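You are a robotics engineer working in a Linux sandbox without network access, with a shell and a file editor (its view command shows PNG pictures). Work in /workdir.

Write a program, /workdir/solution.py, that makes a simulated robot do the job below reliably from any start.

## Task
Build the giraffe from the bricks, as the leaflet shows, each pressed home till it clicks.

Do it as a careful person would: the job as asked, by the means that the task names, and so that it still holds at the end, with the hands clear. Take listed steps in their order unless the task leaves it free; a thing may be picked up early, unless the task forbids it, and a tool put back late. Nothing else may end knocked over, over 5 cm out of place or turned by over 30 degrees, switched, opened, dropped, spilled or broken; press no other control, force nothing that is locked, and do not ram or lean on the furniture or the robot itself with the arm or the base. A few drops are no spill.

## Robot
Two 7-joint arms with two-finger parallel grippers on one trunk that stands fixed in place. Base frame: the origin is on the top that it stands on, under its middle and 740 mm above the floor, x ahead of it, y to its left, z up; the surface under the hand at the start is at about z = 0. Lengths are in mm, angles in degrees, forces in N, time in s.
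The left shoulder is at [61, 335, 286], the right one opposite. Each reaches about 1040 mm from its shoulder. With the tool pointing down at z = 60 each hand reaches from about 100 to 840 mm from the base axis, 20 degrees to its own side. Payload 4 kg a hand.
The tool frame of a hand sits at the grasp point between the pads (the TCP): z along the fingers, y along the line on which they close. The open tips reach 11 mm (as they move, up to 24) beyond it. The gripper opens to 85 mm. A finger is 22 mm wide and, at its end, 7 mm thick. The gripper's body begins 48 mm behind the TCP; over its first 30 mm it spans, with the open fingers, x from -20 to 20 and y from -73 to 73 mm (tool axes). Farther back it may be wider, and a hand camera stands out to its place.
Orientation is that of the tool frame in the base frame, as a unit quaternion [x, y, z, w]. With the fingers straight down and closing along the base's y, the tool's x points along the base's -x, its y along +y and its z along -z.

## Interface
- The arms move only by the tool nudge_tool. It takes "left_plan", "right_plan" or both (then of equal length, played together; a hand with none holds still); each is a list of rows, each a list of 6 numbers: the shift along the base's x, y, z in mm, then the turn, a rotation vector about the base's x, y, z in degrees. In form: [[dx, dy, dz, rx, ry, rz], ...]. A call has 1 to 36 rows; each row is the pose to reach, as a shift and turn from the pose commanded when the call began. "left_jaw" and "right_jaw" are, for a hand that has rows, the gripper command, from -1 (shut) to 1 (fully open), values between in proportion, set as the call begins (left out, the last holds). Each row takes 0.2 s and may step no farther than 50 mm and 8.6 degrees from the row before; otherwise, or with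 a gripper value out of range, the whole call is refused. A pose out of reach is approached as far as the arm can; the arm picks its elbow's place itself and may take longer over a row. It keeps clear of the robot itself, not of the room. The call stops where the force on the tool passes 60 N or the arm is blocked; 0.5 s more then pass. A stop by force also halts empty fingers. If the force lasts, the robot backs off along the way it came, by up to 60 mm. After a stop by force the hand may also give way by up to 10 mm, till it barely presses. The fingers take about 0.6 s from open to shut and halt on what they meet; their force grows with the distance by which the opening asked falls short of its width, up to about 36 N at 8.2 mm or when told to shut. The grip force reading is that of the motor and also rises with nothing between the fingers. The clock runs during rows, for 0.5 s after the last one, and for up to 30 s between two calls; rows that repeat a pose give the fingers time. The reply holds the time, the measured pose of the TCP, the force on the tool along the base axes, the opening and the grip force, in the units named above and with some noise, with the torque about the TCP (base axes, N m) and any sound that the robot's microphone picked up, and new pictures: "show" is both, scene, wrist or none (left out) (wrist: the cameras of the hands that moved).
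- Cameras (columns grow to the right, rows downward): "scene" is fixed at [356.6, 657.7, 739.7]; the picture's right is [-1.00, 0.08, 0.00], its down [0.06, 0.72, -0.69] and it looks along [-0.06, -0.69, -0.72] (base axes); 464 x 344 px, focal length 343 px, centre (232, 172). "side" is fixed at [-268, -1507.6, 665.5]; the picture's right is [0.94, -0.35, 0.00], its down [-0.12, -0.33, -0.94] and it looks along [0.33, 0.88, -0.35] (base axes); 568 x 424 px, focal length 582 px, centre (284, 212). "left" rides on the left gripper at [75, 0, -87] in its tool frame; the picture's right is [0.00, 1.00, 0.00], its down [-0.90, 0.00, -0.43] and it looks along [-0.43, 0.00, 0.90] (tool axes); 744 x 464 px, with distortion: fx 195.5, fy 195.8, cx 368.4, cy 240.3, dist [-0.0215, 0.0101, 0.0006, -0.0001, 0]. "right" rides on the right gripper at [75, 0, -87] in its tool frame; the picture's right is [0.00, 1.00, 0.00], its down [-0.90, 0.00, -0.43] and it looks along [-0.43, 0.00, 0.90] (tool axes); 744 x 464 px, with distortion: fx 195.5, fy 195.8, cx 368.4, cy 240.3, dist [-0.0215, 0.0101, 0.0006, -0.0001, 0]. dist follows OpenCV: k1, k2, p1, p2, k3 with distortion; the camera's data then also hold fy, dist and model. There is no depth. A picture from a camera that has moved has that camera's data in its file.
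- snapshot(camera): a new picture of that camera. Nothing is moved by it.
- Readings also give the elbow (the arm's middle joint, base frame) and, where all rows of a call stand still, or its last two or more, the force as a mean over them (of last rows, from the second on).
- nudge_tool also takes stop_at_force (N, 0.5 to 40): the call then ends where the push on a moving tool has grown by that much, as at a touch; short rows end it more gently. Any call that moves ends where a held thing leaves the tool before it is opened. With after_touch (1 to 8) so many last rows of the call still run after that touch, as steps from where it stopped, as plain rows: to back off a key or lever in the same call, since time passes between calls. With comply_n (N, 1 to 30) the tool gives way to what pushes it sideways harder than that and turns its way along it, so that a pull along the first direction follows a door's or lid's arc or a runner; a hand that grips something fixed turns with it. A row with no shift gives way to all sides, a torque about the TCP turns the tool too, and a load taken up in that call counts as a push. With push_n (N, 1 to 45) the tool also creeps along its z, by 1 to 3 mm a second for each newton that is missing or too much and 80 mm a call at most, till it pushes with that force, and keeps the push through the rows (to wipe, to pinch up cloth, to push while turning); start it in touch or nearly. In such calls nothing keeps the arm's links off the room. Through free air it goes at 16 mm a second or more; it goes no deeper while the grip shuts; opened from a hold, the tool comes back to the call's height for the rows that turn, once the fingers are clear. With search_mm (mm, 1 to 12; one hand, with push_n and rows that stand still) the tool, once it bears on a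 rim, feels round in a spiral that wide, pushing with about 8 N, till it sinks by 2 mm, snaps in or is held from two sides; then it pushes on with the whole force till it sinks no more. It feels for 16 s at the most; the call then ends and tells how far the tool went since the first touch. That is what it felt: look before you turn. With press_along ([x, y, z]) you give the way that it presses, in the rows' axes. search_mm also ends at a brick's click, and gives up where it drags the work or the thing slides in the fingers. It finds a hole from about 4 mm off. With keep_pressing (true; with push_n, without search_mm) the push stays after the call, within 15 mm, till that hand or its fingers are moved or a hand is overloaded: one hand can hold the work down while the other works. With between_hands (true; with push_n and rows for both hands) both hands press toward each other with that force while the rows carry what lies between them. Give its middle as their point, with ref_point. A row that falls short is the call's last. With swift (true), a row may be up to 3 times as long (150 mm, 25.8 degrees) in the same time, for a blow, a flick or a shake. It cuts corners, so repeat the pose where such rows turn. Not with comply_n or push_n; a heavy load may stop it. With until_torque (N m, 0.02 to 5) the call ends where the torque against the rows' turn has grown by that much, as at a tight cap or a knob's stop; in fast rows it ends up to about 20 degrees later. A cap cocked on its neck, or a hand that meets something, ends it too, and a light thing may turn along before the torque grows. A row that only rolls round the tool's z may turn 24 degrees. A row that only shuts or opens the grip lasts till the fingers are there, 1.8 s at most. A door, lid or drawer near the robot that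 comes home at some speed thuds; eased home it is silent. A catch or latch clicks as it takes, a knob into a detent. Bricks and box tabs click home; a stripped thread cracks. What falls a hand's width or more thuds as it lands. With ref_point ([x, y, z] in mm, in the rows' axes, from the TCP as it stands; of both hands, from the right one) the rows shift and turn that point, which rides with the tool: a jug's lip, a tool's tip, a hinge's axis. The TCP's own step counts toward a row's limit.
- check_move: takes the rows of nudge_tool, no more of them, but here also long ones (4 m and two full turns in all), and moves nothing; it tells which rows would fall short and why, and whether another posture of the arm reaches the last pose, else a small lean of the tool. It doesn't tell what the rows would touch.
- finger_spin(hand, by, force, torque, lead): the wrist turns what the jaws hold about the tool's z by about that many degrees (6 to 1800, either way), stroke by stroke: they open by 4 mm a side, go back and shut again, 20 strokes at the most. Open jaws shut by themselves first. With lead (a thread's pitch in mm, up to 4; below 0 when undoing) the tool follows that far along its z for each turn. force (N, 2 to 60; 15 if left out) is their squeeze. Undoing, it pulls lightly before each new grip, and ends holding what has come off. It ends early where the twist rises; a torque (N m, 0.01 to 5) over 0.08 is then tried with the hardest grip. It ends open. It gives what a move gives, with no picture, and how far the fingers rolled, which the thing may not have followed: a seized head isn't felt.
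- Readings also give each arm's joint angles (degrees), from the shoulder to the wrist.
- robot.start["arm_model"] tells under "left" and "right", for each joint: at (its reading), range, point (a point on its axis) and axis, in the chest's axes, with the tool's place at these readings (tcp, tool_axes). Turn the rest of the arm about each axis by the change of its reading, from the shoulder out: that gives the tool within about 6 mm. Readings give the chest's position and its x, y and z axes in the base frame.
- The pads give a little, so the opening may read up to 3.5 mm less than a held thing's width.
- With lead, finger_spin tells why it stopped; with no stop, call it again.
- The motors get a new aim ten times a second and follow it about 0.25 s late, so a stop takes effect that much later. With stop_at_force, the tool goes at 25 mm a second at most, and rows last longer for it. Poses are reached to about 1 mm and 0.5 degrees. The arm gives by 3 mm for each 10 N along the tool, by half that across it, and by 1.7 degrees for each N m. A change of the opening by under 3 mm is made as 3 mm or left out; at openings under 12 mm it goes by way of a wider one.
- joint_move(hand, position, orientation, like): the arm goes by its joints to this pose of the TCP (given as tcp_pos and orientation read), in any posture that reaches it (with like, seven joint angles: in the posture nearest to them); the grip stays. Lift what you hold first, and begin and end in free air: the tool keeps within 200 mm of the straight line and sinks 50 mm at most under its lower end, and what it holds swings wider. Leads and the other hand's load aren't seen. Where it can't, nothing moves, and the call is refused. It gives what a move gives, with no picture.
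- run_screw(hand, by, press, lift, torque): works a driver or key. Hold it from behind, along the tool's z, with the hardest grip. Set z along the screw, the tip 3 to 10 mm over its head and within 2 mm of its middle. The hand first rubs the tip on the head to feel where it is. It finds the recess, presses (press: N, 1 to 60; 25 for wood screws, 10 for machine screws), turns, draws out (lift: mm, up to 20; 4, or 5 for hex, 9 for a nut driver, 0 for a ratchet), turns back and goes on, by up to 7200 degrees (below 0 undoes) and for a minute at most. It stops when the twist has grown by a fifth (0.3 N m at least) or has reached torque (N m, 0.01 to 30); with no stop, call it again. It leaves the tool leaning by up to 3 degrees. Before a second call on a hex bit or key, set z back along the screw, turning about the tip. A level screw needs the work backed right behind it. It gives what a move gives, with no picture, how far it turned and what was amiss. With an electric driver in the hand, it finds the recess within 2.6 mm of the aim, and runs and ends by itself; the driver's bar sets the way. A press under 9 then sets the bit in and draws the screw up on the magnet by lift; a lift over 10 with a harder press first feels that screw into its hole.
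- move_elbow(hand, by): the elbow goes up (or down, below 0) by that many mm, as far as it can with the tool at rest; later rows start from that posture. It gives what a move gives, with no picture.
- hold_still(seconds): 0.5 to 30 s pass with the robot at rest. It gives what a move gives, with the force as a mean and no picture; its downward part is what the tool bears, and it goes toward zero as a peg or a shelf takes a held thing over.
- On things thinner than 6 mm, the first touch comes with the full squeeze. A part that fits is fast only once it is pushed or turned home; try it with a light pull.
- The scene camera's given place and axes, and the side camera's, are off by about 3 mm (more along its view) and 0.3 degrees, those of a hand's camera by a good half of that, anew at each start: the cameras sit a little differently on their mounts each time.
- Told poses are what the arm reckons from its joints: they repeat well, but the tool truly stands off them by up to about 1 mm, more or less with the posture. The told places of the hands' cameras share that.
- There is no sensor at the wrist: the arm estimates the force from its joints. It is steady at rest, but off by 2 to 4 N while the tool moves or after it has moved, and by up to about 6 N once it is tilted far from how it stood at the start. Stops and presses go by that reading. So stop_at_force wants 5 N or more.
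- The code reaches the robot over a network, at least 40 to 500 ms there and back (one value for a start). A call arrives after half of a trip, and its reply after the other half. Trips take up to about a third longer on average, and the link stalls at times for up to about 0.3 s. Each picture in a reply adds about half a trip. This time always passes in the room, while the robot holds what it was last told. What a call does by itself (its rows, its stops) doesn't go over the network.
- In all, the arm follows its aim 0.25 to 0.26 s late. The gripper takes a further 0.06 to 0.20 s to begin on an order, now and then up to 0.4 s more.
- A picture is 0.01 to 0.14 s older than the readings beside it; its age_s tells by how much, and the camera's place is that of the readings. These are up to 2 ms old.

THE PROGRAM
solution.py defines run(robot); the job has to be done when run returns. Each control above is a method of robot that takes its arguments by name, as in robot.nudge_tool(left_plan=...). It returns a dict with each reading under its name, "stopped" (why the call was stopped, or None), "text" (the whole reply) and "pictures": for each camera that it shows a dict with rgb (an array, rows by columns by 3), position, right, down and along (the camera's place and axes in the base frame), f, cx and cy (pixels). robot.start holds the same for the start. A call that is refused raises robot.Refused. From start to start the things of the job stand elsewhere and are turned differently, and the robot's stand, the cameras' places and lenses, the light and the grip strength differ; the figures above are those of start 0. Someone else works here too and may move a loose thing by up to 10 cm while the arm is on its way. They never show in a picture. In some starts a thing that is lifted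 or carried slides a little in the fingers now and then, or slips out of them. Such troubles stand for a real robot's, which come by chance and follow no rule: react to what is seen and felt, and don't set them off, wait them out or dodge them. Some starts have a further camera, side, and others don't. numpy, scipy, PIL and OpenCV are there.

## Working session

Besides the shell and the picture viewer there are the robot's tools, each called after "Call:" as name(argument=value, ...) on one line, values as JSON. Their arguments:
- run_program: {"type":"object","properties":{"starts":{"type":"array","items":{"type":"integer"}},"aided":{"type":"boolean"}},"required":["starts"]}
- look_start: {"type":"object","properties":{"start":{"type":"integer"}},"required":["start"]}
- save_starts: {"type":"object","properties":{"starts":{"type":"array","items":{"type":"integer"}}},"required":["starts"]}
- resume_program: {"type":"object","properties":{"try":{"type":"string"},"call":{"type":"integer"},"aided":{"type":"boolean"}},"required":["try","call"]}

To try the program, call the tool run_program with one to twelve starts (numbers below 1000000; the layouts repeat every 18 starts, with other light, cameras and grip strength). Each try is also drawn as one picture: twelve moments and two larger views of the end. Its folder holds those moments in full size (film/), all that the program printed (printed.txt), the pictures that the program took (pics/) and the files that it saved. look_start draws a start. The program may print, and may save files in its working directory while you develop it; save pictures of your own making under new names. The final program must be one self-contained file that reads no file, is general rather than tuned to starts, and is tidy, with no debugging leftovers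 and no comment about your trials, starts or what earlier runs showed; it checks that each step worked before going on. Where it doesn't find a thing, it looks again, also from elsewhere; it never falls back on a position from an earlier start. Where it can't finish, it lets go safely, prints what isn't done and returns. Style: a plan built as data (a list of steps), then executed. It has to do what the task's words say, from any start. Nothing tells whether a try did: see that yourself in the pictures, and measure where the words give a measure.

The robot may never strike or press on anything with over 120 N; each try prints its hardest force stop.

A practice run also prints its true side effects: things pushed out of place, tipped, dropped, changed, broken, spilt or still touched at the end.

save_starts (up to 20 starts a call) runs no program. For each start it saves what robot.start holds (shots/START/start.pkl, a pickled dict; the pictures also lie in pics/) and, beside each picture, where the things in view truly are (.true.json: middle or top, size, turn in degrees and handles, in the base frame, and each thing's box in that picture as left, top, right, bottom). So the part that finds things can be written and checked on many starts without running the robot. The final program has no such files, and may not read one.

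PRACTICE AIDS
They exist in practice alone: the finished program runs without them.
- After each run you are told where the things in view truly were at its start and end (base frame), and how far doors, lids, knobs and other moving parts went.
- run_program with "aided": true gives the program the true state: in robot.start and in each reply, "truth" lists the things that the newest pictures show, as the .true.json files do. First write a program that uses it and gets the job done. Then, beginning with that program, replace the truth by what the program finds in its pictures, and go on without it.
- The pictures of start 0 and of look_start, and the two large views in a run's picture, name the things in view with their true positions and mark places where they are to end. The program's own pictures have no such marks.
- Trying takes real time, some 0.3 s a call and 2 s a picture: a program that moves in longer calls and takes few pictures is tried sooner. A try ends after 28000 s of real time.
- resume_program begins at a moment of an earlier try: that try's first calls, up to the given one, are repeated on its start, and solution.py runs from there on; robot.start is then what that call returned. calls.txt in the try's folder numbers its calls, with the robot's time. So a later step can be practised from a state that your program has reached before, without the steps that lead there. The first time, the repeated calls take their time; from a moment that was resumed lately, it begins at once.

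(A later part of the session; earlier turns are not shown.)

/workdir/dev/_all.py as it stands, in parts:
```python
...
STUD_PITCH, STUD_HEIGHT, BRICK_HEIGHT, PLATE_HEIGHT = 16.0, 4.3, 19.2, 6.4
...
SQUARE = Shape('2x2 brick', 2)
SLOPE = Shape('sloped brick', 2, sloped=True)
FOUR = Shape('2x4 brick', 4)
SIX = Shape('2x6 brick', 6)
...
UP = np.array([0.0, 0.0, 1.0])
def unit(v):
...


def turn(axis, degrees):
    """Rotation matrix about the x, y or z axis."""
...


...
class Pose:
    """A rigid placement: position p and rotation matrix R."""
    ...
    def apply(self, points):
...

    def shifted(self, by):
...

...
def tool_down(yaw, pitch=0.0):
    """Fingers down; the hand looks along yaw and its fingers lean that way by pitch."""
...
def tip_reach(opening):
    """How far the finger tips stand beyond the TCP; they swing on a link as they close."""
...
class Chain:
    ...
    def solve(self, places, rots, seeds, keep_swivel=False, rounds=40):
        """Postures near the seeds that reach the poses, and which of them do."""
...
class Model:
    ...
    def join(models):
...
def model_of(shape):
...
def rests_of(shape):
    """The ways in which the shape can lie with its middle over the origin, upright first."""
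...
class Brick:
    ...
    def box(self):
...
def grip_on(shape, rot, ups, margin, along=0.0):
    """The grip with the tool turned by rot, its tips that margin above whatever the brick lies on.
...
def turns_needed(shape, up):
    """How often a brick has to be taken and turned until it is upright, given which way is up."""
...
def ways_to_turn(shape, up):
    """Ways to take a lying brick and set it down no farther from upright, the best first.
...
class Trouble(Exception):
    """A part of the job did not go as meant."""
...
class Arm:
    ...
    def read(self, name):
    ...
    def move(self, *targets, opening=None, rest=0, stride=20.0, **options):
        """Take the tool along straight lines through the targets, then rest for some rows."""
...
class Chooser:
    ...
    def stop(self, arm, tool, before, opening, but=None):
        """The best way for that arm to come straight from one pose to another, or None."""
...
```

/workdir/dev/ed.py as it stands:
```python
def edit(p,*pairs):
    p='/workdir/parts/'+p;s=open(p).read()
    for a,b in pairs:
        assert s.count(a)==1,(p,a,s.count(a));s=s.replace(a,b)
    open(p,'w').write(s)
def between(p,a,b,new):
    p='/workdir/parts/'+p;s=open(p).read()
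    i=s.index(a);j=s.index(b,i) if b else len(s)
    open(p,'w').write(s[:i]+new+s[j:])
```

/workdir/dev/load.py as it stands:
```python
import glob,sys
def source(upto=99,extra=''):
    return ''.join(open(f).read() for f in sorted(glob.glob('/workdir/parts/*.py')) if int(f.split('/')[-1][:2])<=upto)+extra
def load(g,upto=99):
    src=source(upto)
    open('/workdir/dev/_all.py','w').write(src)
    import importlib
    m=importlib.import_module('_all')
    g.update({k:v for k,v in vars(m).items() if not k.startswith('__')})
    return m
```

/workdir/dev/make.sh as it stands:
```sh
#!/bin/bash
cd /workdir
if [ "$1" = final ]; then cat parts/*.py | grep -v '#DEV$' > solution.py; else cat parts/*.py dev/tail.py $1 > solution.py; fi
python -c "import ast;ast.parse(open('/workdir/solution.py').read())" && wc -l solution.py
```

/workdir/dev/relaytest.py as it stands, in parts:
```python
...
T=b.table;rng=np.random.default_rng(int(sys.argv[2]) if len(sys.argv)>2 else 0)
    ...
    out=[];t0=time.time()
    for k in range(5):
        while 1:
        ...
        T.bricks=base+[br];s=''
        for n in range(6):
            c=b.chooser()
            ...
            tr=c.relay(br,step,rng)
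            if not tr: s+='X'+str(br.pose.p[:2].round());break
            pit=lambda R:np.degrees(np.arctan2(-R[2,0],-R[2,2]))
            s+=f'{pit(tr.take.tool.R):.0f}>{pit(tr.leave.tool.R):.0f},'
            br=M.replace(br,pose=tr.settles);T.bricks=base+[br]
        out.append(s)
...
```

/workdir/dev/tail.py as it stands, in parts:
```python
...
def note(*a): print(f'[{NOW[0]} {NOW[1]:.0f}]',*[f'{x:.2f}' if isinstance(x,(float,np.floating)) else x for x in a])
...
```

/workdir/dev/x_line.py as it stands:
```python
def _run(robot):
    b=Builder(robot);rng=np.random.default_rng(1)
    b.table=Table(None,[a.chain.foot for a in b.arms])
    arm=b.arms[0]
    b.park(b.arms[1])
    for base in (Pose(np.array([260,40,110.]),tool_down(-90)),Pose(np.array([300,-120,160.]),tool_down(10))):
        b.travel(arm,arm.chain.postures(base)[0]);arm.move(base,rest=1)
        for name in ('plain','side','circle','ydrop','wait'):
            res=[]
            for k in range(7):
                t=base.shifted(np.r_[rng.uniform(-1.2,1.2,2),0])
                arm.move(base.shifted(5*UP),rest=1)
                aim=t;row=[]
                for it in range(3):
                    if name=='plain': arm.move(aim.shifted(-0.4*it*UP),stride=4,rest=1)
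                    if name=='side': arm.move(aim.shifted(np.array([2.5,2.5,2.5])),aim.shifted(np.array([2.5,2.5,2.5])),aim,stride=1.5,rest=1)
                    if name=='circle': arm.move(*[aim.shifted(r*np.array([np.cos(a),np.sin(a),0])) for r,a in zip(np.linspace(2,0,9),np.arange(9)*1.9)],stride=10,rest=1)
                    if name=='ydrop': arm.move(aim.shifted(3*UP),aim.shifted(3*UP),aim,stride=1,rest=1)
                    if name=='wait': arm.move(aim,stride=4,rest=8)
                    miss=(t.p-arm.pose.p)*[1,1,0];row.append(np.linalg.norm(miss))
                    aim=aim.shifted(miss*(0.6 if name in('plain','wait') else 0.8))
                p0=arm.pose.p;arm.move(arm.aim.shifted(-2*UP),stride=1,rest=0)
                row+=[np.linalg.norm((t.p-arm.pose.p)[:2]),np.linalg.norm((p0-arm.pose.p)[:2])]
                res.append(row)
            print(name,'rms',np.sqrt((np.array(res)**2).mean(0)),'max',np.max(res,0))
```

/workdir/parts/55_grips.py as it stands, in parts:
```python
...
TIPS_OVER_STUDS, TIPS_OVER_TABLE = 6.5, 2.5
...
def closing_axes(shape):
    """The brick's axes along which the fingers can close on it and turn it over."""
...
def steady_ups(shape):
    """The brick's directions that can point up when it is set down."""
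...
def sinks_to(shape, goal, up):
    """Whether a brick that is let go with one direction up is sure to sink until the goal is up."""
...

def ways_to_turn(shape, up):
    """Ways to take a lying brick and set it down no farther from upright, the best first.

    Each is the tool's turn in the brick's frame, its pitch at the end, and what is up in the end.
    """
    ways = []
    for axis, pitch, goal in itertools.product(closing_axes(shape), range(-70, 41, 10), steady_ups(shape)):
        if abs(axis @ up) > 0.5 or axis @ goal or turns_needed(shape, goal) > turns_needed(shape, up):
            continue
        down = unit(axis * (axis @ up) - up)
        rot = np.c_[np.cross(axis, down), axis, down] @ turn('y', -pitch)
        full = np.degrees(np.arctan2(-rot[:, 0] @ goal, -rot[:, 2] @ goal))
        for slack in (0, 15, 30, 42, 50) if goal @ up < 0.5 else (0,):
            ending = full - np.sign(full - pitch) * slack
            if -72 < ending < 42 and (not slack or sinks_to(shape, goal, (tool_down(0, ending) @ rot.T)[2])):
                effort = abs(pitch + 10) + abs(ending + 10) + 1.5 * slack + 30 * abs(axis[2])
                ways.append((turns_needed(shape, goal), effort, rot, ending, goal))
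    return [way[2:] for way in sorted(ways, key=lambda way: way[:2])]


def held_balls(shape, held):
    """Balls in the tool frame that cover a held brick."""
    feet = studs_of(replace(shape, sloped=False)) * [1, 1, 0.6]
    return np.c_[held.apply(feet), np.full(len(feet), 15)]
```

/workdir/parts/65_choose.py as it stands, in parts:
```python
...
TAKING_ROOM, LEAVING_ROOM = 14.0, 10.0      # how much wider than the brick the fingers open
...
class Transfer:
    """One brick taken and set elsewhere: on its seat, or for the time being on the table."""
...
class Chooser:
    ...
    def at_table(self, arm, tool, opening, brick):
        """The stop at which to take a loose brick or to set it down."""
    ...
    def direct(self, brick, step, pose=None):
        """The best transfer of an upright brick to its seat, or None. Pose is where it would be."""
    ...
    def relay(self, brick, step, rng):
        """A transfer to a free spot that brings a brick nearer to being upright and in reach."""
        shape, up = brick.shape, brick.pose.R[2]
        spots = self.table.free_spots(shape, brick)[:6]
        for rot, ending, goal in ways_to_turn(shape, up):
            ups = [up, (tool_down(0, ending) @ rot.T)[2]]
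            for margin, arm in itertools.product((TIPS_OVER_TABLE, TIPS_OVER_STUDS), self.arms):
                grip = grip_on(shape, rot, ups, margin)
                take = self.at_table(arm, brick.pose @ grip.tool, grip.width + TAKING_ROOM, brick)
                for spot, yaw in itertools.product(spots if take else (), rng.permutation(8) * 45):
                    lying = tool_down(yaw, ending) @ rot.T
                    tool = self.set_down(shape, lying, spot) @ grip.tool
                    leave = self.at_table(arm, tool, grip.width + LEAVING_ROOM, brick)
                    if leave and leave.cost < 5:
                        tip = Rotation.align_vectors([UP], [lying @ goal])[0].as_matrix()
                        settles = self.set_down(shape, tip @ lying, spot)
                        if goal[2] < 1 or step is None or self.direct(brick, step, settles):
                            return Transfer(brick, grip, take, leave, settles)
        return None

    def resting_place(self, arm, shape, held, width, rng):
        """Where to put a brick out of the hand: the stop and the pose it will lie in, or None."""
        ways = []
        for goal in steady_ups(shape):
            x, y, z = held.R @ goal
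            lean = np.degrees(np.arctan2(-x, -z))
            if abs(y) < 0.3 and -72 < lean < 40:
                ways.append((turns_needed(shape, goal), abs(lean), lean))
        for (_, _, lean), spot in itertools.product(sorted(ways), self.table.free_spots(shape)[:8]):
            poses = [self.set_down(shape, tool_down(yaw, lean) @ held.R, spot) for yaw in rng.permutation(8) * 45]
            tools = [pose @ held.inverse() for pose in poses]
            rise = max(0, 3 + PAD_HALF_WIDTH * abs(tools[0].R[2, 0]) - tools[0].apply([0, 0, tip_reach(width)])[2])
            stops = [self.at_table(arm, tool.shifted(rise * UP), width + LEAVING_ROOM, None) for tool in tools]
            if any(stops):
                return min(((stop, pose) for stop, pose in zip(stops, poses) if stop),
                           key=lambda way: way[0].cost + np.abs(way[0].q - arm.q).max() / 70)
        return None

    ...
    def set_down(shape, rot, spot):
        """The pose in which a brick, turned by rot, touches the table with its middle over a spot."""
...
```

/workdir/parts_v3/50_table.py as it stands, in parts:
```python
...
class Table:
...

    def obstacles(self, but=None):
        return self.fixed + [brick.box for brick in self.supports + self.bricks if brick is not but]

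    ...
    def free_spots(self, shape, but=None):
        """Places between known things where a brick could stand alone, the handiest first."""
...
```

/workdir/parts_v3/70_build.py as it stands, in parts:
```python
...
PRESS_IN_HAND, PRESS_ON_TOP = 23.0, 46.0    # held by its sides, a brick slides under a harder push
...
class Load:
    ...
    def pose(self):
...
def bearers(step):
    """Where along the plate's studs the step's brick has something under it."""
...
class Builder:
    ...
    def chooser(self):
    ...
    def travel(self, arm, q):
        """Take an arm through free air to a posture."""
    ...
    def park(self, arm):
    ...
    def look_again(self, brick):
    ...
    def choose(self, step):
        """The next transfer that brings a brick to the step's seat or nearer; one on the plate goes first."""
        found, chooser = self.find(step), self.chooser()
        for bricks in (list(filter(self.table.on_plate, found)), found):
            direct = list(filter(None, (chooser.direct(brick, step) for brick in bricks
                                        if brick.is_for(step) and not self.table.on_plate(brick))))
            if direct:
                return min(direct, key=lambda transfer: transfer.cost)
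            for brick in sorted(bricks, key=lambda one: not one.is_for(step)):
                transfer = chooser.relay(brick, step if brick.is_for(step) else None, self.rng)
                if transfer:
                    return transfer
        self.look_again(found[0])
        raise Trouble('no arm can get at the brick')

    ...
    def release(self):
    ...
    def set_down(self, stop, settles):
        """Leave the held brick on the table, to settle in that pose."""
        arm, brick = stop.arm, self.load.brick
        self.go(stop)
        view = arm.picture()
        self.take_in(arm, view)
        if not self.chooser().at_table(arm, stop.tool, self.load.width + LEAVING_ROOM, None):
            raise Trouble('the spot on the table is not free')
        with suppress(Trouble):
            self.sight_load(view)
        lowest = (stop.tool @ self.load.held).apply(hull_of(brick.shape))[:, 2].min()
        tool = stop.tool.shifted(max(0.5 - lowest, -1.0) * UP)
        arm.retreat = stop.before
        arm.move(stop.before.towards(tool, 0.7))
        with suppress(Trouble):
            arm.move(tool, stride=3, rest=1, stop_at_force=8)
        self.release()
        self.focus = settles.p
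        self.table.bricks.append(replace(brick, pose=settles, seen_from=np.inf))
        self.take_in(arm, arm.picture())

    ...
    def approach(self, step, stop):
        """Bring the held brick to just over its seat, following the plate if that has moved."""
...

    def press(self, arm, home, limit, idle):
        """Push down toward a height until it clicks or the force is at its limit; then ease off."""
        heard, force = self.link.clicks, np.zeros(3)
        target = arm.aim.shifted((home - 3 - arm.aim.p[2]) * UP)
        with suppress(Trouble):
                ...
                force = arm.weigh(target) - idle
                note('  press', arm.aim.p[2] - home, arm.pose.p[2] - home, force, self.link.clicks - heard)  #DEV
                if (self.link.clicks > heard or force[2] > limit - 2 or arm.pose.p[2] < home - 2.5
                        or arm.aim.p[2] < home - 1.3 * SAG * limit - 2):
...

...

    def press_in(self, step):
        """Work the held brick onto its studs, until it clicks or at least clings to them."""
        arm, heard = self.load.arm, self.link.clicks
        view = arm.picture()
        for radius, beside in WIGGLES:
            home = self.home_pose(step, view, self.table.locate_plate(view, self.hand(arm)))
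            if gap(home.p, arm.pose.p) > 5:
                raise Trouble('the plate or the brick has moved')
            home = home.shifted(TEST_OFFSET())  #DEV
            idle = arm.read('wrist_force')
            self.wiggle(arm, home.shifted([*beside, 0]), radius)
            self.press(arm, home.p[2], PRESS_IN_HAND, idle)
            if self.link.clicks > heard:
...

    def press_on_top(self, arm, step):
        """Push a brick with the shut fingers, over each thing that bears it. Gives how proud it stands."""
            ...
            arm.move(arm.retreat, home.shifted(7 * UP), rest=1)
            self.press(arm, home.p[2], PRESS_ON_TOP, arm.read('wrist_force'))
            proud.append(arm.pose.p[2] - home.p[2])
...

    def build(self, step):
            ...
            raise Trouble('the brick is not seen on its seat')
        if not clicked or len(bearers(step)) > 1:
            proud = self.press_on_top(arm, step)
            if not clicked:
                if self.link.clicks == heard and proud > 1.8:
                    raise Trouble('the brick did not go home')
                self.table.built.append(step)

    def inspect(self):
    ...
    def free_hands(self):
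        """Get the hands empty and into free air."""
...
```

```bash
cd /workdir/dev; cat > /tmp/t.py <<'EOF'
import sys; sys.path.insert(0,'/workdir/dev')
from load import *; M=load(globals())
def area(shape,grip):
    xs,zs=np.meshgrid(np.arange(-10.5,11),tip_reach(grip.width)-np.arange(0.5,30))
    P=np.c_[xs.ravel(),0*xs.ravel(),zs.ravel()]
    W=grip.tool.apply(P);f=model_of(shape).solids[0]
    return int(((W@f[:,:3].T-f[:,3])<0).all(1).sum())
for shape in (SQUARE,SLOPE,FOUR,SIX):
  for rest in rests_of(shape):
    up=rest.R[2];o=[]
    for rot,ending,goal in ways_to_turn(shape,up):
        if turns_needed(shape,goal)==turns_needed(shape,up) and len(o)>9: continue
        ups=[up,(tool_down(0,ending)@rot.T)[2]]
        R=rest.R@rot;p=np.degrees(np.arctan2(-R[2,0],-R[2,2]))
        o.append(f'{p:.0f}>{ending:.0f}:'+'/'.join(str(area(shape,grip_on(shape,rot,ups,m))) for m in (2.5,6.5,12.5)))
    print(shape.name,up.round(1),len(o),' '.join(o[::max(1,len(o)//9)]))
EOF
OMP_NUM_THREADS=1 python /tmp/t.py
```

```text
2x2 brick [0. 0. 1.] 10 -10>-10:327/237/104 -10>-10:327/237/104 -10>-10:327/237/104 -10>-10:327/237/104 -20>-20:300/206/67 -20>-20:300/206/67 -20>-20:300/206/67 -20>-20:300/206/67 -0>0:374/286/154 -0>0:374/286/154
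2x2 brick [1. 0. 0.] 56 40>-50:212/91/0 10>-65:336/155/0 30>-45:360/241/82 -50>10:402/280/87 -20>40:451/352/195 -40>8:421/323/156 -10>-50:487/397/218 30>-10:444/362/216 -20>-68:474/340/38 -30>-70:444/360/31
2x2 brick [-0.  0. -1.] 56 -70>20:344/115/0 -50>40:355/223/53 20>-70:394/160/0 40>-50:368/256/87 -70>5:344/115/0 -60>15:346/180/5 30>-45:381/284/131 40>-35:368/256/95 40>-35:368/256/95 30>-45:381/284/131
sloped brick [0. 0. 1.] 10 -10>-10:266/177/50 -10>-10:283/193/78 -20>-20:226/133/8 -20>-20:258/173/63 -0>0:318/230/102 -0>0:318/230/102 -30>-30:188/85/0 10>10:283/193/78 -30>-30:242/157/45 10>10:266/177/50
sloped brick [1. 0. 0.] 56 40>-50:109/3/0 10>-65:232/67/0 30>-45:256/137/5 -50>10:307/187/0 -20>40:347/248/92 -40>8:319/220/53 -10>-50:385/297/129 30>-10:342/258/113 -20>-68:387/252/27 -30>-70:370/285/27
sloped brick [-0.  0. -1.] 40 -50>-8:345/223/53 -30>12:309/220/88 20>-22:256/162/33 -20>-62:39/0/0 40>-50:317/224/79 -50>25:288/177/45 -70>5:257/72/0 -50>10:288/177/45 20>-40:354/286/165 -20>40:354/286/165
sloped brick [0. 1. 0.] 26 30>-60:197/39/0 -70>20:425/325/1 20>-70:55/0/0 30>-45:415/299/113 -70>5:545/325/1 -40>35:451/353/192 20>-55:366/224/18 -10>-70:381/161/0 10>-50:436/321/137 30>-30:513/437/297 -70>-10:551/325/1 -50>10:526/419/214 -30>30:513/437/297
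sloped brick [-0. -1.  0.] 26 -70>20:425/325/1 30>-60:197/39/0 -60>30:385/284/119 -70>5:545/325/1 -40>35:451/353/192 40>-35:451/353/192 10>-65:292/102/0 -70>-10:551/325/1 -50>10:526/419/214 -30>30:513/437/297 -10>-70:381/161/0 10>-50:436/321/137 30>-30:513/437/297
sloped brick [-0.7  0.  -0.7] 12 -70>38:27/0/0 40>-68:263/160/0 -70>26:27/0/0 -60>36:140/5/0 30>-66:289/195/62 40>-56:263/160/13 -70>18:27/0/0 -60>28:140/5/0 -50>38:215/95/0 20>-68:311/224/54 30>-58:289/195/67 40>-48:263/160/13
2x4 brick [0. 0. 1.] 10 -10>-10:327/237/104 -10>-10:327/237/104 -10>-10:327/237/104 -10>-10:327/237/104 -20>-20:300/206/67 -20>-20:300/206/67 -20>-20:300/206/67 -20>-20:300/206/67 -0>0:374/286/154 -0>0:374/286/154
2x4 brick [1. 0. 0.] 56 40>-50:278/160/43 10>-65:564/542/334 30>-45:513/466/322 -50>10:462/462/462 -20>40:540/540/519 -40>8:488/488/488 -10>-50:564/564/564 30>-10:513/513/513 -20>-68:540/540/540 -30>-70:513/513/513
2x4 brick [-0.  0. -1.] 40 -70>20:344/115/0 -70>20:496/314/57 -50>40:355/223/53 20>-70:394/306/166 20>-70:394/160/0 20>-70:394/160/0 -70>5:344/115/0 40>-35:368/256/95 30>-45:381/284/131 20>-55:394/306/80
2x4 brick [0. 1. 0.] 56 -70>20:300/160/0 -70>5:406/160/0 20>-55:348/208/24 10>-50:455/335/156 30>-30:444/362/216 -0>-48:468/360/198 -40>-0:421/323/156 -30>10:444/362/216 -20>-68:474/340/38 -70>-30:406/160/0
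2x6 brick [0. 0. 1.] 10 -10>-10:327/237/104 -10>-10:327/237/104 -20>-20:300/206/67 -20>-20:300/206/67 -0>0:374/286/154 -0>0:374/286/154 -30>-30:281/179/50 10>10:327/237/104 -30>-30:281/179/50 10>10:327/237/104
2x6 brick [1. 0. 0.] 56 40>-50:278/160/43 10>-65:564/564/525 30>-45:513/513/430 -50>10:462/462/462 -20>40:540/540/540 -40>8:488/488/488 -10>-50:564/564/564 30>-10:513/513/513 -20>-68:540/540/540 -30>-70:513/513/513
2x6 brick [-0.  0. -1.] 12 -70>20:496/374/164 -60>30:455/324/136 -50>40:419/289/120 -50>40:419/289/120 20>-70:394/306/166 30>-60:386/289/136 40>-50:393/282/120 20>-70:394/306/166 40>-50:393/282/120 -70>20:496/374/164 30>-60:386/289/136 -60>30:455/324/136
2x6 brick [0. 1. 0.] 12 -70>20:655/607/431 -50>40:610/538/367 30>-60:589/500/347 40>-50:596/515/348 -70>20:655/607/431 -50>40:610/538/367 30>-60:589/500/347 40>-50:596/515/348 -60>30:633/569/404 20>-70:587/500/360 -60>30:633/569/404 20>-70:587/500/360
```

```bash
cd /workdir/dev; cat > /tmp/e3.py <<'EOF'
import sys; sys.path.insert(0,'/workdir/dev')
from ed import *
between('55_grips.py','def ways_to_turn','def held_balls','''def bite(shape, grip):
    """The area in mm2 with which a pad lies on the brick."""
    pad = itertools.product(np.arange(-10.5, 11), [0], tip_reach(grip.width) - np.arange(0.5, 20))
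    faces = model_of(shape).solids[0]
    return int((grip.tool.apply(list(pad)) @ faces[:, :3].T < faces[:, 3]).all(1).sum())


def ways_to_turn(shape, up):
    """Ways to take a lying brick and set it down no farther from upright, the best first.

    Each is a grip, the tool's pitch at the end, and the brick's direction that is up in the end.
    """
    ways = []
    for axis, pitch, goal in itertools.product(closing_axes(shape), range(-70, 41, 10), steady_ups(shape)):
        if abs(axis @ up) > 0.5 or axis @ goal or turns_needed(shape, goal) > turns_needed(shape, up):
            continue
        down = unit(axis * (axis @ up) - up)
        rot = np.c_[np.cross(axis, down), axis, down] @ turn('y', -pitch)
        full = np.degrees(np.arctan2(-rot[:, 0] @ goal, -rot[:, 2] @ goal))
        for slack in (0, 15, 30, 42, 50) if goal @ up < 0.5 else (0,):
            ending = full - np.sign(full - pitch) * slack
            last_up = (tool_down(0, ending) @ rot.T)[2]
            if not -72 < ending < 42 or (slack and not sinks_to(shape, goal, last_up)):
                continue
            for margin in (TIPS_OVER_TABLE, TIPS_OVER_STUDS, TIPS_OVER_STUDS + PLATE_HEIGHT):
                grip = grip_on(shape, rot, [up, last_up], margin)
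                area = bite(shape, grip)
                effort = (abs(pitch + 10) + abs(ending + 10) + 1.3 * slack + 30 * abs(axis[2])
                          + margin + max(0, 260 - area) / 4)
                if area > 80:
                    ways.append((turns_needed(shape, goal), effort, grip, ending, goal))
    return [way[2:] for way in sorted(ways, key=lambda way: way[:2])]


''')
between('65_choose.py',"        shape, up = brick.shape, brick.pose.R[2]\n","    def resting_place",'''        shape = brick.shape
        spots = self.table.free_spots(shape, brick)[:6]
        for (grip, ending, goal), arm in itertools.product(ways_to_turn(shape, brick.pose.R[2]), self.arms):
            take = self.at_table(arm, brick.pose @ grip.tool, grip.width + TAKING_ROOM, brick)
            for spot, yaw in itertools.product(spots if take else (), rng.permutation(8) * 45):
                lying = tool_down(yaw, ending) @ grip.tool.R.T
                tool = self.set_down(shape, lying, spot) @ grip.tool
                leave = self.at_table(arm, tool, grip.width + LEAVING_ROOM, brick)
                if leave and leave.cost < 5:
                    tip = Rotation.align_vectors([UP], [lying @ goal])[0].as_matrix()
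                    settles = self.set_down(shape, tip @ lying, spot)
                    if goal[2] < 1 or step is None or self.direct(brick, step, settles):
                        return Transfer(brick, grip, take, leave, settles)
        return None

''')
edit('70_build.py',
('''        self.look_again(found[0])
        raise Trouble('no arm''','''        for brick in self.table.around(found):
            transfer = chooser.relay(brick, None, self.rng)
            if transfer:
                return transfer
        self.look_again(found[0])
        raise Trouble('no arm'''),
('''        """The next transfer that brings a brick to the step's seat or nearer; one on the plate goes first."""''',
'''        """The next transfer that brings a brick to the step's seat or nearer, or clears the way to one.

        A brick that has fallen on the plate goes first.
        """'''))
edit('50_table.py',
('''    def obstacles(self, but=None):''','''    def around(self, bricks):
        """The other loose bricks that lie close to these, the nearest first."""
        def distance(other):
            return min(brick.box.distance(other.hull).min() for brick in bricks)
        return sorted((other for other in self.bricks if other not in bricks and distance(other) < 50),
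                      key=distance)

    def obstacles(self, but=None):'''))
EOF
python /tmp/e3.py
python - <<'EOF'
s=open('relaytest.py').read()
s=s.replace("            if not tr: s+='X'+str(br.pose.p[:2].round());break","""            if not tr:
                tr=next(filter(None,(c.relay(o,None,rng) for o in T.around([br]))),None)
                if not tr: s+='X'+str(br.pose.p[:2].round())+str(np.round([o.distance(br.middle) for o in T.fixed+[x.box for x in T.supports]]).min());break
                s+='N,';T.bricks=[x for x in T.bricks if x is not tr.brick]+[M.replace(tr.brick,pose=tr.settles)];continue""")
s=s.replace("br=M.replace(br,pose=tr.settles);T.bricks=base+[br]","T.bricks.remove(br);br=M.replace(br,pose=tr.settles);T.bricks.append(br)").replace("range(6)","range(9)").replace("range(5)","range(7)")
open('relaytest.py','w').write(s)
EOF
OMP_NUM_THREADS=1 timeout 560 python relaytest.py 5 0 > /tmp/a.txt & OMP_NUM_THREADS=1 timeout 560 python relaytest.py 5 1 | grep -o "X[^']*'" ; wait; cat /tmp/a.txt
```

```text
X[512. 201.]19.0'
X[619. 332.]38.0'
16 [277.3  99.6   0. ] 90.15045050636787
2x2 brick [0. 0. 1.] ['D', 'D', 'D', 'D', 'D', 'N,D', 'D'] 5s
2x2 brick [1. 0. 0.] ['X[515. 269.]21.0', '-60>30,D', '-50>40,D', '-60>30,D', '-60>30,D', '-60>30,D', '-50>40,D'] 8s
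2x2 brick [-0.  0. -1.] ['-50>40,30>-45,D', '30>-60,20>-55,D', '30>-60,20>-55,D', '-50>40,-40>35,D', '30>-60,20>-55,D', '-50>40,20>-55,D', '20>-55,20>-55,D'] 5s
sloped brick [0. 0. 1.] ['-40>-40,D', 'D', 'D', 'D', '-30>-30,D', 'D', 'D'] 2s
sloped brick [1. 0. 0.] ['-30>-30,20>-55,D', '-10>-10,40>-35,D', '40>-35,D', '20>-55,D', 'N,-10>-10,40>-35,D', '-10>-58,D', '40>-50,D'] 15s
sloped brick [-0.  0. -1.] ['-30>12,40>-56,D', '-30>12,40>-56,D', '-50>-8,40>-56,D', '-50>-8,30>-58,D', '-50>-8,40>-56,D', '-40>2,40>-56,D', '-50>-8,40>-56,D'] 2s
sloped brick [0. 1. 0.] ['40>-50,20>-55,D', '40>-50,40>-35,D', '-60>30,30>-45,D', '-0>-60,20>-55,D', '30>-45,40>-35,D', '40>-50,20>-55,D', '10>-65,-30>-30,20>-55,D'] 6s
sloped brick [-0. -1.  0.] ['-50>40,20>-55,D', '-50>40,30>-45,D', '-10>-10,-50>40,30>-45,D', '30>-60,40>-35,D', '-20>40,30>-45,D', '20>-55,40>-35,D', '-50>40,30>-45,D'] 6s
sloped brick [-0.7  0.  -0.7] ['30>-58,D', 'N,-10>-10,-10>-10,40>-56,D', '-10>-10,-10>-10,40>-56,D', '40>-56,D', '40>-56,D', '-10>-10,40>-56,D', '40>-56,D'] 4s
2x4 brick [0. 0. 1.] ['D', 'D', 'D', 'D', 'D', 'D', 'D'] 1s
2x4 brick [1. 0. 0.] ['40>-50,D', '40>-50,D', '40>-50,D', '40>-50,D', '40>-50,D', '40>-50,D', '10>10,20>-55,D'] 4s
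2x4 brick [-0.  0. -1.] ['-50>40,-60>30,D', '-50>40,30>-60,D', '30>-60,20>-55,D', '20>-70,20>-55,D', '-50>40,20>-55,D', '30>-60,20>-55,D', '-50>40,30>-60,D'] 4s
2x4 brick [0. 1. 0.] ['-40>35,D', '-60>30,D', '-60>30,D', '20>-55,D', '-60>30,D', '-60>30,D', '-50>40,D'] 2s
2x6 brick [0. 0. 1.] ['D', 'D', 'D', 'D', 'D', 'D', 'D'] 1s
2x6 brick [1. 0. 0.] ['40>-50,D', '40>-50,D', '-70>20,D', '40>-50,D', '40>-50,D', '10>-65,D', '-10>-70,D'] 2s
2x6 brick [-0.  0. -1.] ['-50>40,-10>-70,D', '-50>40,-10>-70,D', '-50>40,-70>20,D', '-50>40,-70>20,D', '20>-70,-70>20,D', '-50>40,30>-60,D', '-60>30,-70>20,D'] 3s
2x6 brick [0. 1. 0.] ['-50>40,-10>-70,D', '-50>40,-10>-70,D', '-50>40,-10>-70,D', '-50>40,-50>40,D', '30>-60,30>-45,D', '30>-60,30>-45,D', '-50>40,-10>-70,D'] 3s
```

```bash
cd /workdir/dev; cat > /tmp/e4.py <<'EOF'
import sys; sys.path.insert(0,'/workdir/dev')
from ed import *
edit('70_build.py',
('''    def press(self, arm, home, limit, idle):
        """Push down toward a height until it clicks or the force is at its limit; then ease off."""
        heard, force = self.link.clicks, np.zeros(3)
''','''    def press(self, arm, home, limit, idle, due):
        """Push down toward a height until the joins due have clicked or the force is at its limit; ease off."""
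        force = np.zeros(3)
'''),
("force, self.link.clicks - heard)  #DEV","force, self.link.joins - due)  #DEV"),
("if (self.link.clicks > heard or force[2]","if (self.link.joins >= due or force[2]"),
("def press_in(self, step):","def press_in(self, step, due):"),
("self.press(arm, home.p[2], PRESS_IN_HAND, idle)","self.press(arm, home.p[2], PRESS_IN_HAND, idle, due)"),
("PRESS_ON_TOP, arm.read('wrist_force'))","PRESS_ON_TOP, arm.read('wrist_force'), self.link.joins + 1)"),
('''        arm, heard = self.load.arm, self.link.clicks
        if stop:
            self.approach(step, stop)
            self.press_in(step)
        clicked = self.link.clicks > heard
        if clicked:
            self.table.built.append(step)
        self.release()
''','''        arm, due = self.load.arm, self.link.joins + 1
        if stop:
            self.approach(step, stop)
            self.press_in(step, due)
        if self.link.joins >= due:
            self.table.built.append(step)
        self.release()
'''),
('''        if not clicked or len(bearers(step)) > 1:
            proud = self.press_on_top(arm, step)
            if not clicked:
                if self.link.clicks == heard and proud > 1.8:
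                    raise Trouble('the brick did not go home')
                self.table.built.append(step)
''','''        if self.link.joins < due or len(bearers(step)) > 1:
            self.table.built = [other for other in self.table.built if other != step]
            if self.press_on_top(arm, step) > 1.8 and self.link.joins < due:
                raise Trouble('the brick did not go home')
            self.table.built.append(step)
'''),
('''        with suppress(Trouble):
            self.free_hands()
        for arm in sorted''','''        with suppress(Trouble):
            self.free_hands()
        if self.load:
            arm = self.load.arm
            arm.retreat = arm.aim
            with suppress(Trouble):
                arm.move(arm.aim.shifted(-arm.aim.p[2] * UP), stop_at_force=8)
            with suppress(Trouble):
                self.release()
        for arm in sorted'''))
EOF
python /tmp/e4.py; grep -n "def build" -A 24 ../parts/70_build.py | tail -26
```

```text
440:    def build(self, step):
441-        """Fetch the step's brick and seat it; finish from above what the grip could not press."""
442-        stop = self.fetch(step)
443-        arm, due = self.load.arm, self.link.joins + 1
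444-        if stop:
445-            self.approach(step, stop)
446-            self.press_in(step, due)
447-        if self.link.joins >= due:
448-            self.table.built.append(step)
449-        self.release()
450-        view = arm.picture()
451-        plate = self.sight_plate(arm, view)
452-        if not plate or self.table.brick_shows(view, plate, step, self.hand(arm)) < GOOD_FIT:
453-            raise Trouble('the brick is not seen on its seat')
454-        if self.link.joins < due or len(bearers(step)) > 1:
455-            self.table.built = [other for other in self.table.built if other != step]
456-            if self.press_on_top(arm, step) > 1.8 and self.link.joins < due:
457-                raise Trouble('the brick did not go home')
458-            self.table.built.append(step)
459-
460-    def inspect(self):
461-        """Look at the giraffe from its side, and strike off what isn't there."""
462-        table = self.table
463-        yaws = table.plate.yaw + np.array([90, -90, 70, -70, 110, -110, 45, -45, 135, -135])
464-        point = table.plate.p + (table.height + 20) * UP
```

```bash
cd /workdir/dev; cat > /tmp/e5.py <<'EOF'
import sys; sys.path.insert(0,'/workdir/dev')
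from ed import *
edit('70_build.py',
('''        if self.link.joins >= due:
            self.table.built.append(step)
        self.release()
''','''        self.release()
        clicked = self.link.joins >= due
        if clicked:
            self.table.built.append(step)
'''),
('''        if self.link.joins < due or len(bearers(step)) > 1:
            self.table.built = [other for other in self.table.built if other != step]
            if self.press_on_top(arm, step) > 1.8 and self.link.joins < due:
                raise Trouble('the brick did not go home')
            self.table.built.append(step)
''','''        if not clicked or len(bearers(step)) > 1:
            proud = self.press_on_top(arm, step)
            if not clicked:
                if self.link.joins < due and proud > 1.8:
                    raise Trouble('the brick did not go home')
                self.table.built.append(step)
'''))
EOF
python /tmp/e5.py
cat > x_drop.py <<'EOF'


_approach=Builder.approach;DROPPED=set();DR=np.random.default_rng(int(time.time()))
def _drop_approach(self,step,stop):
    if step not in DROPPED and DR.uniform()<0.6:
        DROPPED.add(step);arm=stop.arm
        self.park(*(o for o in self.arms if o is not arm))
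        q=arm.q+DR.uniform(0.2,0.95)*(stop.q-arm.q)
        p=arm.chain.pose(q);p=Pose(np.r_[p.p[:2],max(p.p[2],self.table.height+110)],p.R@turn('y',DR.uniform(-40,25))@turn('x',DR.uniform(-15,15)))
        qq,ok=arm.chain.solve(p.p,p.R,[q])
        if ok[0]:
            self.travel(arm,qq[0])
            d=unit(np.r_[DR.normal(size=2),0.2])
            try: arm.move(arm.aim.shifted(25*d),opening=60,stride=8)
            except Trouble: pass
            note('DROP',step,arm.pose.p)
            raise Trouble('injected drop')
    _approach(self,step,stop)
Builder.approach=_drop_approach
EOF
./make.sh dev/x_drop.py
```

```text
2192 solution.py
```

Call:
run_program(starts=[110,111], aided=true)

```text
start 110: the program ran to its end; ended at 585 s after 289 calls; force stops 0; side effects: none; picture: runs/017_start110/film.png
truly, at the start (base frame, mm): green base plate middle [229.0, -5.0, 5.0], turned 81.0 degrees; brown two-by-two brick middle [337.0, 104.0, 12.0], turned -117.0 degrees; brown two-by-two brick middle [322.0, 397.0, 12.0], turned 6.0 degrees; light green two-by-two brick middle [239.0, 240.0, 12.0], turned 3.0 degrees; yellow two-by-two brick middle [273.0, -165.0, 12.0], turned 40.0 degrees; yellow two-by-two brick middle [401.0, 47.0, 12.0], turned -4.0 degrees; light green two-by-two sloped brick middle [344.0, -125.0, 12.0], turned 57.0 degrees; yellow two-by-six brick middle [106.0, 177.0, 12.0], turned -162.0 degrees; yellow two-by-two sloped brick middle [148.0, -166.0, 12.0], turned -88.0 degrees; orange two-by-two brick middle [120.0, -228.0, 12.0], turned 89.0 degrees; yellow two-by-two brick middle [213.0, 368.0, 12.0], turned -147.0 degrees; orange two-by-two brick middle [404.0, -164.0, 12.0], turned -99.0 degrees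; yellow two-by-two brick middle [214.0, -271.0, 12.0], turned -98.0 degrees; orange two-by-two brick middle [84.0, 60.0, 12.0], turned 11.0 degrees; yellow two-by-four brick middle [298.0, -247.0, 12.0], turned -56.0 degrees; brown two-by-two sloped brick middle [278.0, 136.0, 12.0], turned -115.0 degrees
truly, at the end (base frame, mm): green base plate middle [229.0, -4.0, 5.0], turned 82.0 degrees; brown two-by-two brick middle [220.0, -67.0, 18.0], turned 172.0 degrees; brown two-by-two brick middle [229.0, -4.0, 18.0], turned -98.0 degrees; light green two-by-two brick middle [237.0, 60.0, 18.0], turned -8.0 degrees; yellow two-by-two brick middle [229.0, -4.0, 37.0], turned -8.0 degrees; yellow two-by-two brick middle [220.0, -67.0, 37.0], turned -8.0 degrees; light green two-by-two sloped brick middle [237.0, 60.0, 37.0], turned 82.0 degrees; yellow two-by-six brick middle [127.0, 40.0, 12.0], turned 99.0 degrees; yellow two-by-two sloped brick middle [148.0, -166.0, 12.0], turned -88.0 degrees; orange two-by-two brick middle [120.0, -228.0, 12.0], turned 89.0 degrees; yellow two-by-two brick middle [213.0, 368.0, 12.0], turned -147.0 degrees; orange two-by-two brick middle [404.0, -164.0, 12.0], turned -99.0 degrees; yellow two-by-two brick middle [214.0, -271.0, 12.0], turned -98.0 degrees; orange two-by-two brick middle [84.0, 60.0, 12.0], turned 11.0 degrees; yellow two-by-four brick middle [298.0, -247.0, 12.0], turned -56.0 degrees; brown two-by-two sloped brick middle [278.0, 136.0, 12.0], turned -115.0 degrees

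start 111: the program ran to its end; ended at 2701 s after 1231 calls; force stops 1, the hardest at 152 N; side effects: none; picture: runs/017_start111/film.png
truly, at the start (base frame, mm): green base plate middle [252.0, 42.0, 5.0], turned 92.0 degrees; brown two-by-two brick middle [57.0, 85.0, 12.0], turned 19.0 degrees; brown two-by-two brick middle [174.0, 199.0, 12.0], turned 163.0 degrees; light green two-by-two brick middle [427.0, 269.0, 12.0], turned 30.0 degrees; yellow two-by-two brick middle [149.0, 74.0, 12.0], turned -178.0 degrees; yellow two-by-two brick middle [183.0, 418.0, 12.0], turned 179.0 degrees; light green two-by-two sloped brick middle [132.0, -268.0, 12.0], turned 135.0 degrees; yellow two-by-six brick middle [368.0, 87.0, 12.0], turned -43.0 degrees; yellow two-by-two sloped brick middle [335.0, 186.0, 12.0], turned -101.0 degrees; orange two-by-two brick middle [305.0, -115.0, 12.0], turned 125.0 degrees; yellow two-by-two brick middle [245.0, 373.0, 12.0], turned -167.0 degrees; orange two-by-two brick middle [263.0, -219.0, 12.0], turned -118.0 degrees; yellow two-by-two brick middle [469.0, -237.0, 12.0], turned 32.0 degrees; orange two-by-two brick middle [325.0, 403.0, 12.0], turned 127.0 degrees; yellow two-by-four brick middle [213.0, -156.0, 12.0], turned -175.0 degrees; brown two-by-two sloped brick middle [359.0, -44.0, 12.0], turned 120.0 degrees
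truly, at the end (base frame, mm): green base plate middle [256.0, 54.0, 5.0], turned 93.0 degrees; brown two-by-two brick middle [259.0, -10.0, 18.0], turned 3.0 degrees; brown two-by-two brick middle [256.0, 54.0, 18.0], turned -87.0 degrees; light green two-by-two brick middle [252.0, 117.0, 18.0], turned 93.0 degrees; yellow two-by-two brick middle [256.0, 54.0, 37.0], turned -177.0 degrees; yellow two-by-two brick middle [255.0, 83.0, 26.0], turned -125.0 degrees; light green two-by-two sloped brick middle [252.0, 118.0, 37.0], turned 93.0 degrees; yellow two-by-six brick middle [257.0, 22.0, 57.0], turned -87.0 degrees; yellow two-by-two sloped brick middle [259.0, -10.0, 76.0], turned -87.0 degrees; orange two-by-two brick middle [257.0, 22.0, 76.0], turned -177.0 degrees; yellow two-by-two brick middle [256.0, 54.0, 76.0], turned -177.0 degrees; orange two-by-two brick middle [256.0, 54.0, 95.0], turned -87.0 degrees; yellow two-by-two brick middle [259.0, -10.0, 37.0], turned -87.0 degrees; orange two-by-two brick middle [325.0, 403.0, 12.0], turned 127.0 degrees; yellow two-by-four brick middle [213.0, -156.0, 12.0], turned -175.0 degrees; brown two-by-two sloped brick middle [359.0, -44.0, 12.0], turned 120.0 degrees
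```

```bash
cd /workdir; cat > dev/f.sh <<'EOF'
#!/bin/bash
grep -vE "\] (  press|  touch|  wiggled|plate|see|load|home|seat|placed|check) " /workdir/runs/$1/printed.txt | grep -vE "None (click|thud)$" | sed -e 's/leaflet step //; s/  */ /g; s/stopped (.* hand): the held thing left the tool.*/SLIP/' | cut -c1-${2:-170}
EOF
chmod +x dev/f.sh; dev/f.sh 017_start110 | tail -62
```

```text
[0 0] look_at [180. 20. 12.] 300 left
[4 14] transfer 2, brown 2x2 brick left [337.61 106.32 -0.08] tool z [ 0. 0. -1.] to None [ 0. -0. -1.]
[13 34] DROP 2, brown 2x2 brick [283.9 24.1 112.1]
2, brown 2x2 brick: injected drop
[14 36] look_at [227.23 -4.43 20. ] 210 left
[16 38] transfer 2, brown 2x2 brick left [298. -14.81 -0.14] tool z [-0.26 -0.09 -0.96] to None [-0.27 0.04 -0.96]
2, brown 2x2 brick: the seat is not bare
[33 72] look_at [229.06 -2.79 20. ] 210 left
[35 77] transfer 2, brown 2x2 brick left [340.77 -20.3 0.1 ] tool z [ 0. -0. -1.] to None [ 0. -0. -1.]
[55 105] transfer 2, brown 2x2 brick left [321.1 401.66 0.02] tool z [-0. 0. -1.] to None [ 0. -0. -1.]
[75 141] transfer 2, lime 2x2 brick right [238.16 243.89 0.02] tool z [ 0. 0. -1.] to None [ 0. -0. -1.]
[99 180] lift 0.71 0.35
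[107 195] lift 0.71 0.36
[115 210] transfer 3, yellow 2x2 brick right [399.14 48.43 -0.07] tool z [ 0. -0. -1.] to None [ 0. -0. -1.]
[135 241] transfer 3, yellow 2x2 brick left [ 273.25 -163.47 -0.15] tool z [ 0. 0. -1.] to None [ 0. 0. -1.]
[147 272] DROP 3, yellow 2x2 brick [256.8 -94.5 152.7]
3, yellow 2x2 brick: injected drop
[148 274] look_at [227.68 -2.9 58.4 ] 210 left
[152 282] transfer 3, yellow 2x2 brick left [272.77 -99.86 29.99] tool z [ 0.31 -0.16 -0.94] to [380. -35.62 15.26] [-0. -0.01 -1. ]
[155 294] transfer 3, yellow 2x2 brick left [ 267.43 -104.68 5.88] tool z [-0.3 0.27 -0.91] to [380. -20. 0.] [ 0.12 0.12 -0.99]
[171 326] transfer 3, yellow 2x2 brick left [382.92 -21.55 -0.13] tool z [-0. -0. -1.] to None [-0. 0. -1.]
[191 358] transfer 3, lime sloped brick left [ 346.23 -125.86 0.06] tool z [-0. -0. -1.] to None [-0. -0. -1.]
[211 389] transfer 4, yellow 2x6 brick right [104.84 179.78 0.09] tool z [ 0. 0. -1.] to None [-0. -0. -1.]
4, yellow 2x6 brick: the fingers did not close on the brick as meant
[222 411] look_at [231.73 -4.06 58.4 ] 210 right
[226 417] look_at [ 59.67 228.63 11.72] 200 right
[228 422] transfer 4, yellow 2x6 brick right [ 44.74 223.37 -0.13] tool z [ 0.13 0.05 -0.99] to None [-0.02 -0.14 -0.99]
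[238 440] !! joint_move SLIP
4, yellow 2x6 brick: SLIP
[240 443] look_at [228.36 -3.56 58.4 ] 210 right
[244 448] look_at [ 60. 180. 12.] 250 right
[246 451] transfer 4, yellow 2x6 brick right [ 52.76 216.28 -0.1 ] tool z [ 0.14 0.03 -0.99] to None [-0.02 -0.14 -0.99]
[256 470] DROP 4, yellow 2x6 brick [177.8 50.4 151.9]
4, yellow 2x6 brick: injected drop
[257 472] look_at [228.91 -2.96 58.4 ] 210 right
[261 479] look_at [127.25 40.06 11.76] 200 right
4, yellow 2x6 brick: no arm can get at the brick
[263 488] look_at [228.78 -2.73 58.4 ] 210 right
[267 497] look_at [127.05 40.32 11.72] 200 right
4, yellow 2x6 brick: no arm can get at the brick
[269 506] look_at [229.06 -2.35 58.4 ] 210 right
[273 514] look_at [128.09 40.76 11.66] 200 right
4, yellow 2x6 brick: no arm can get at the brick
[275 524] look_at [228.17 -3.26 58.4 ] 210 right
[279 534] look_at [127.13 39.92 11.64] 200 right
4, yellow 2x6 brick: no arm can get at the brick
[281 549] look_at [228.68 -2.95 58.4 ] 210 right
[285 559] look_at [127.71 40.21 11.63] 200 right
4, yellow 2x6 brick: no arm can get at the brick
Not done: 4, yellow 2x6 brick
Not done: 5, orange 2x2 brick
Not done: 5, yellow sloped brick
Not done: 5, yellow 2x2 brick
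Not done: 6, orange 2x2 brick
Not done: 7, yellow 2x2 brick
Not done: 8, orange 2x2 brick
Not done: 9, yellow 2x4 brick
Not done: 10, brown sloped brick
[289 585] cpu 152.92
 
```

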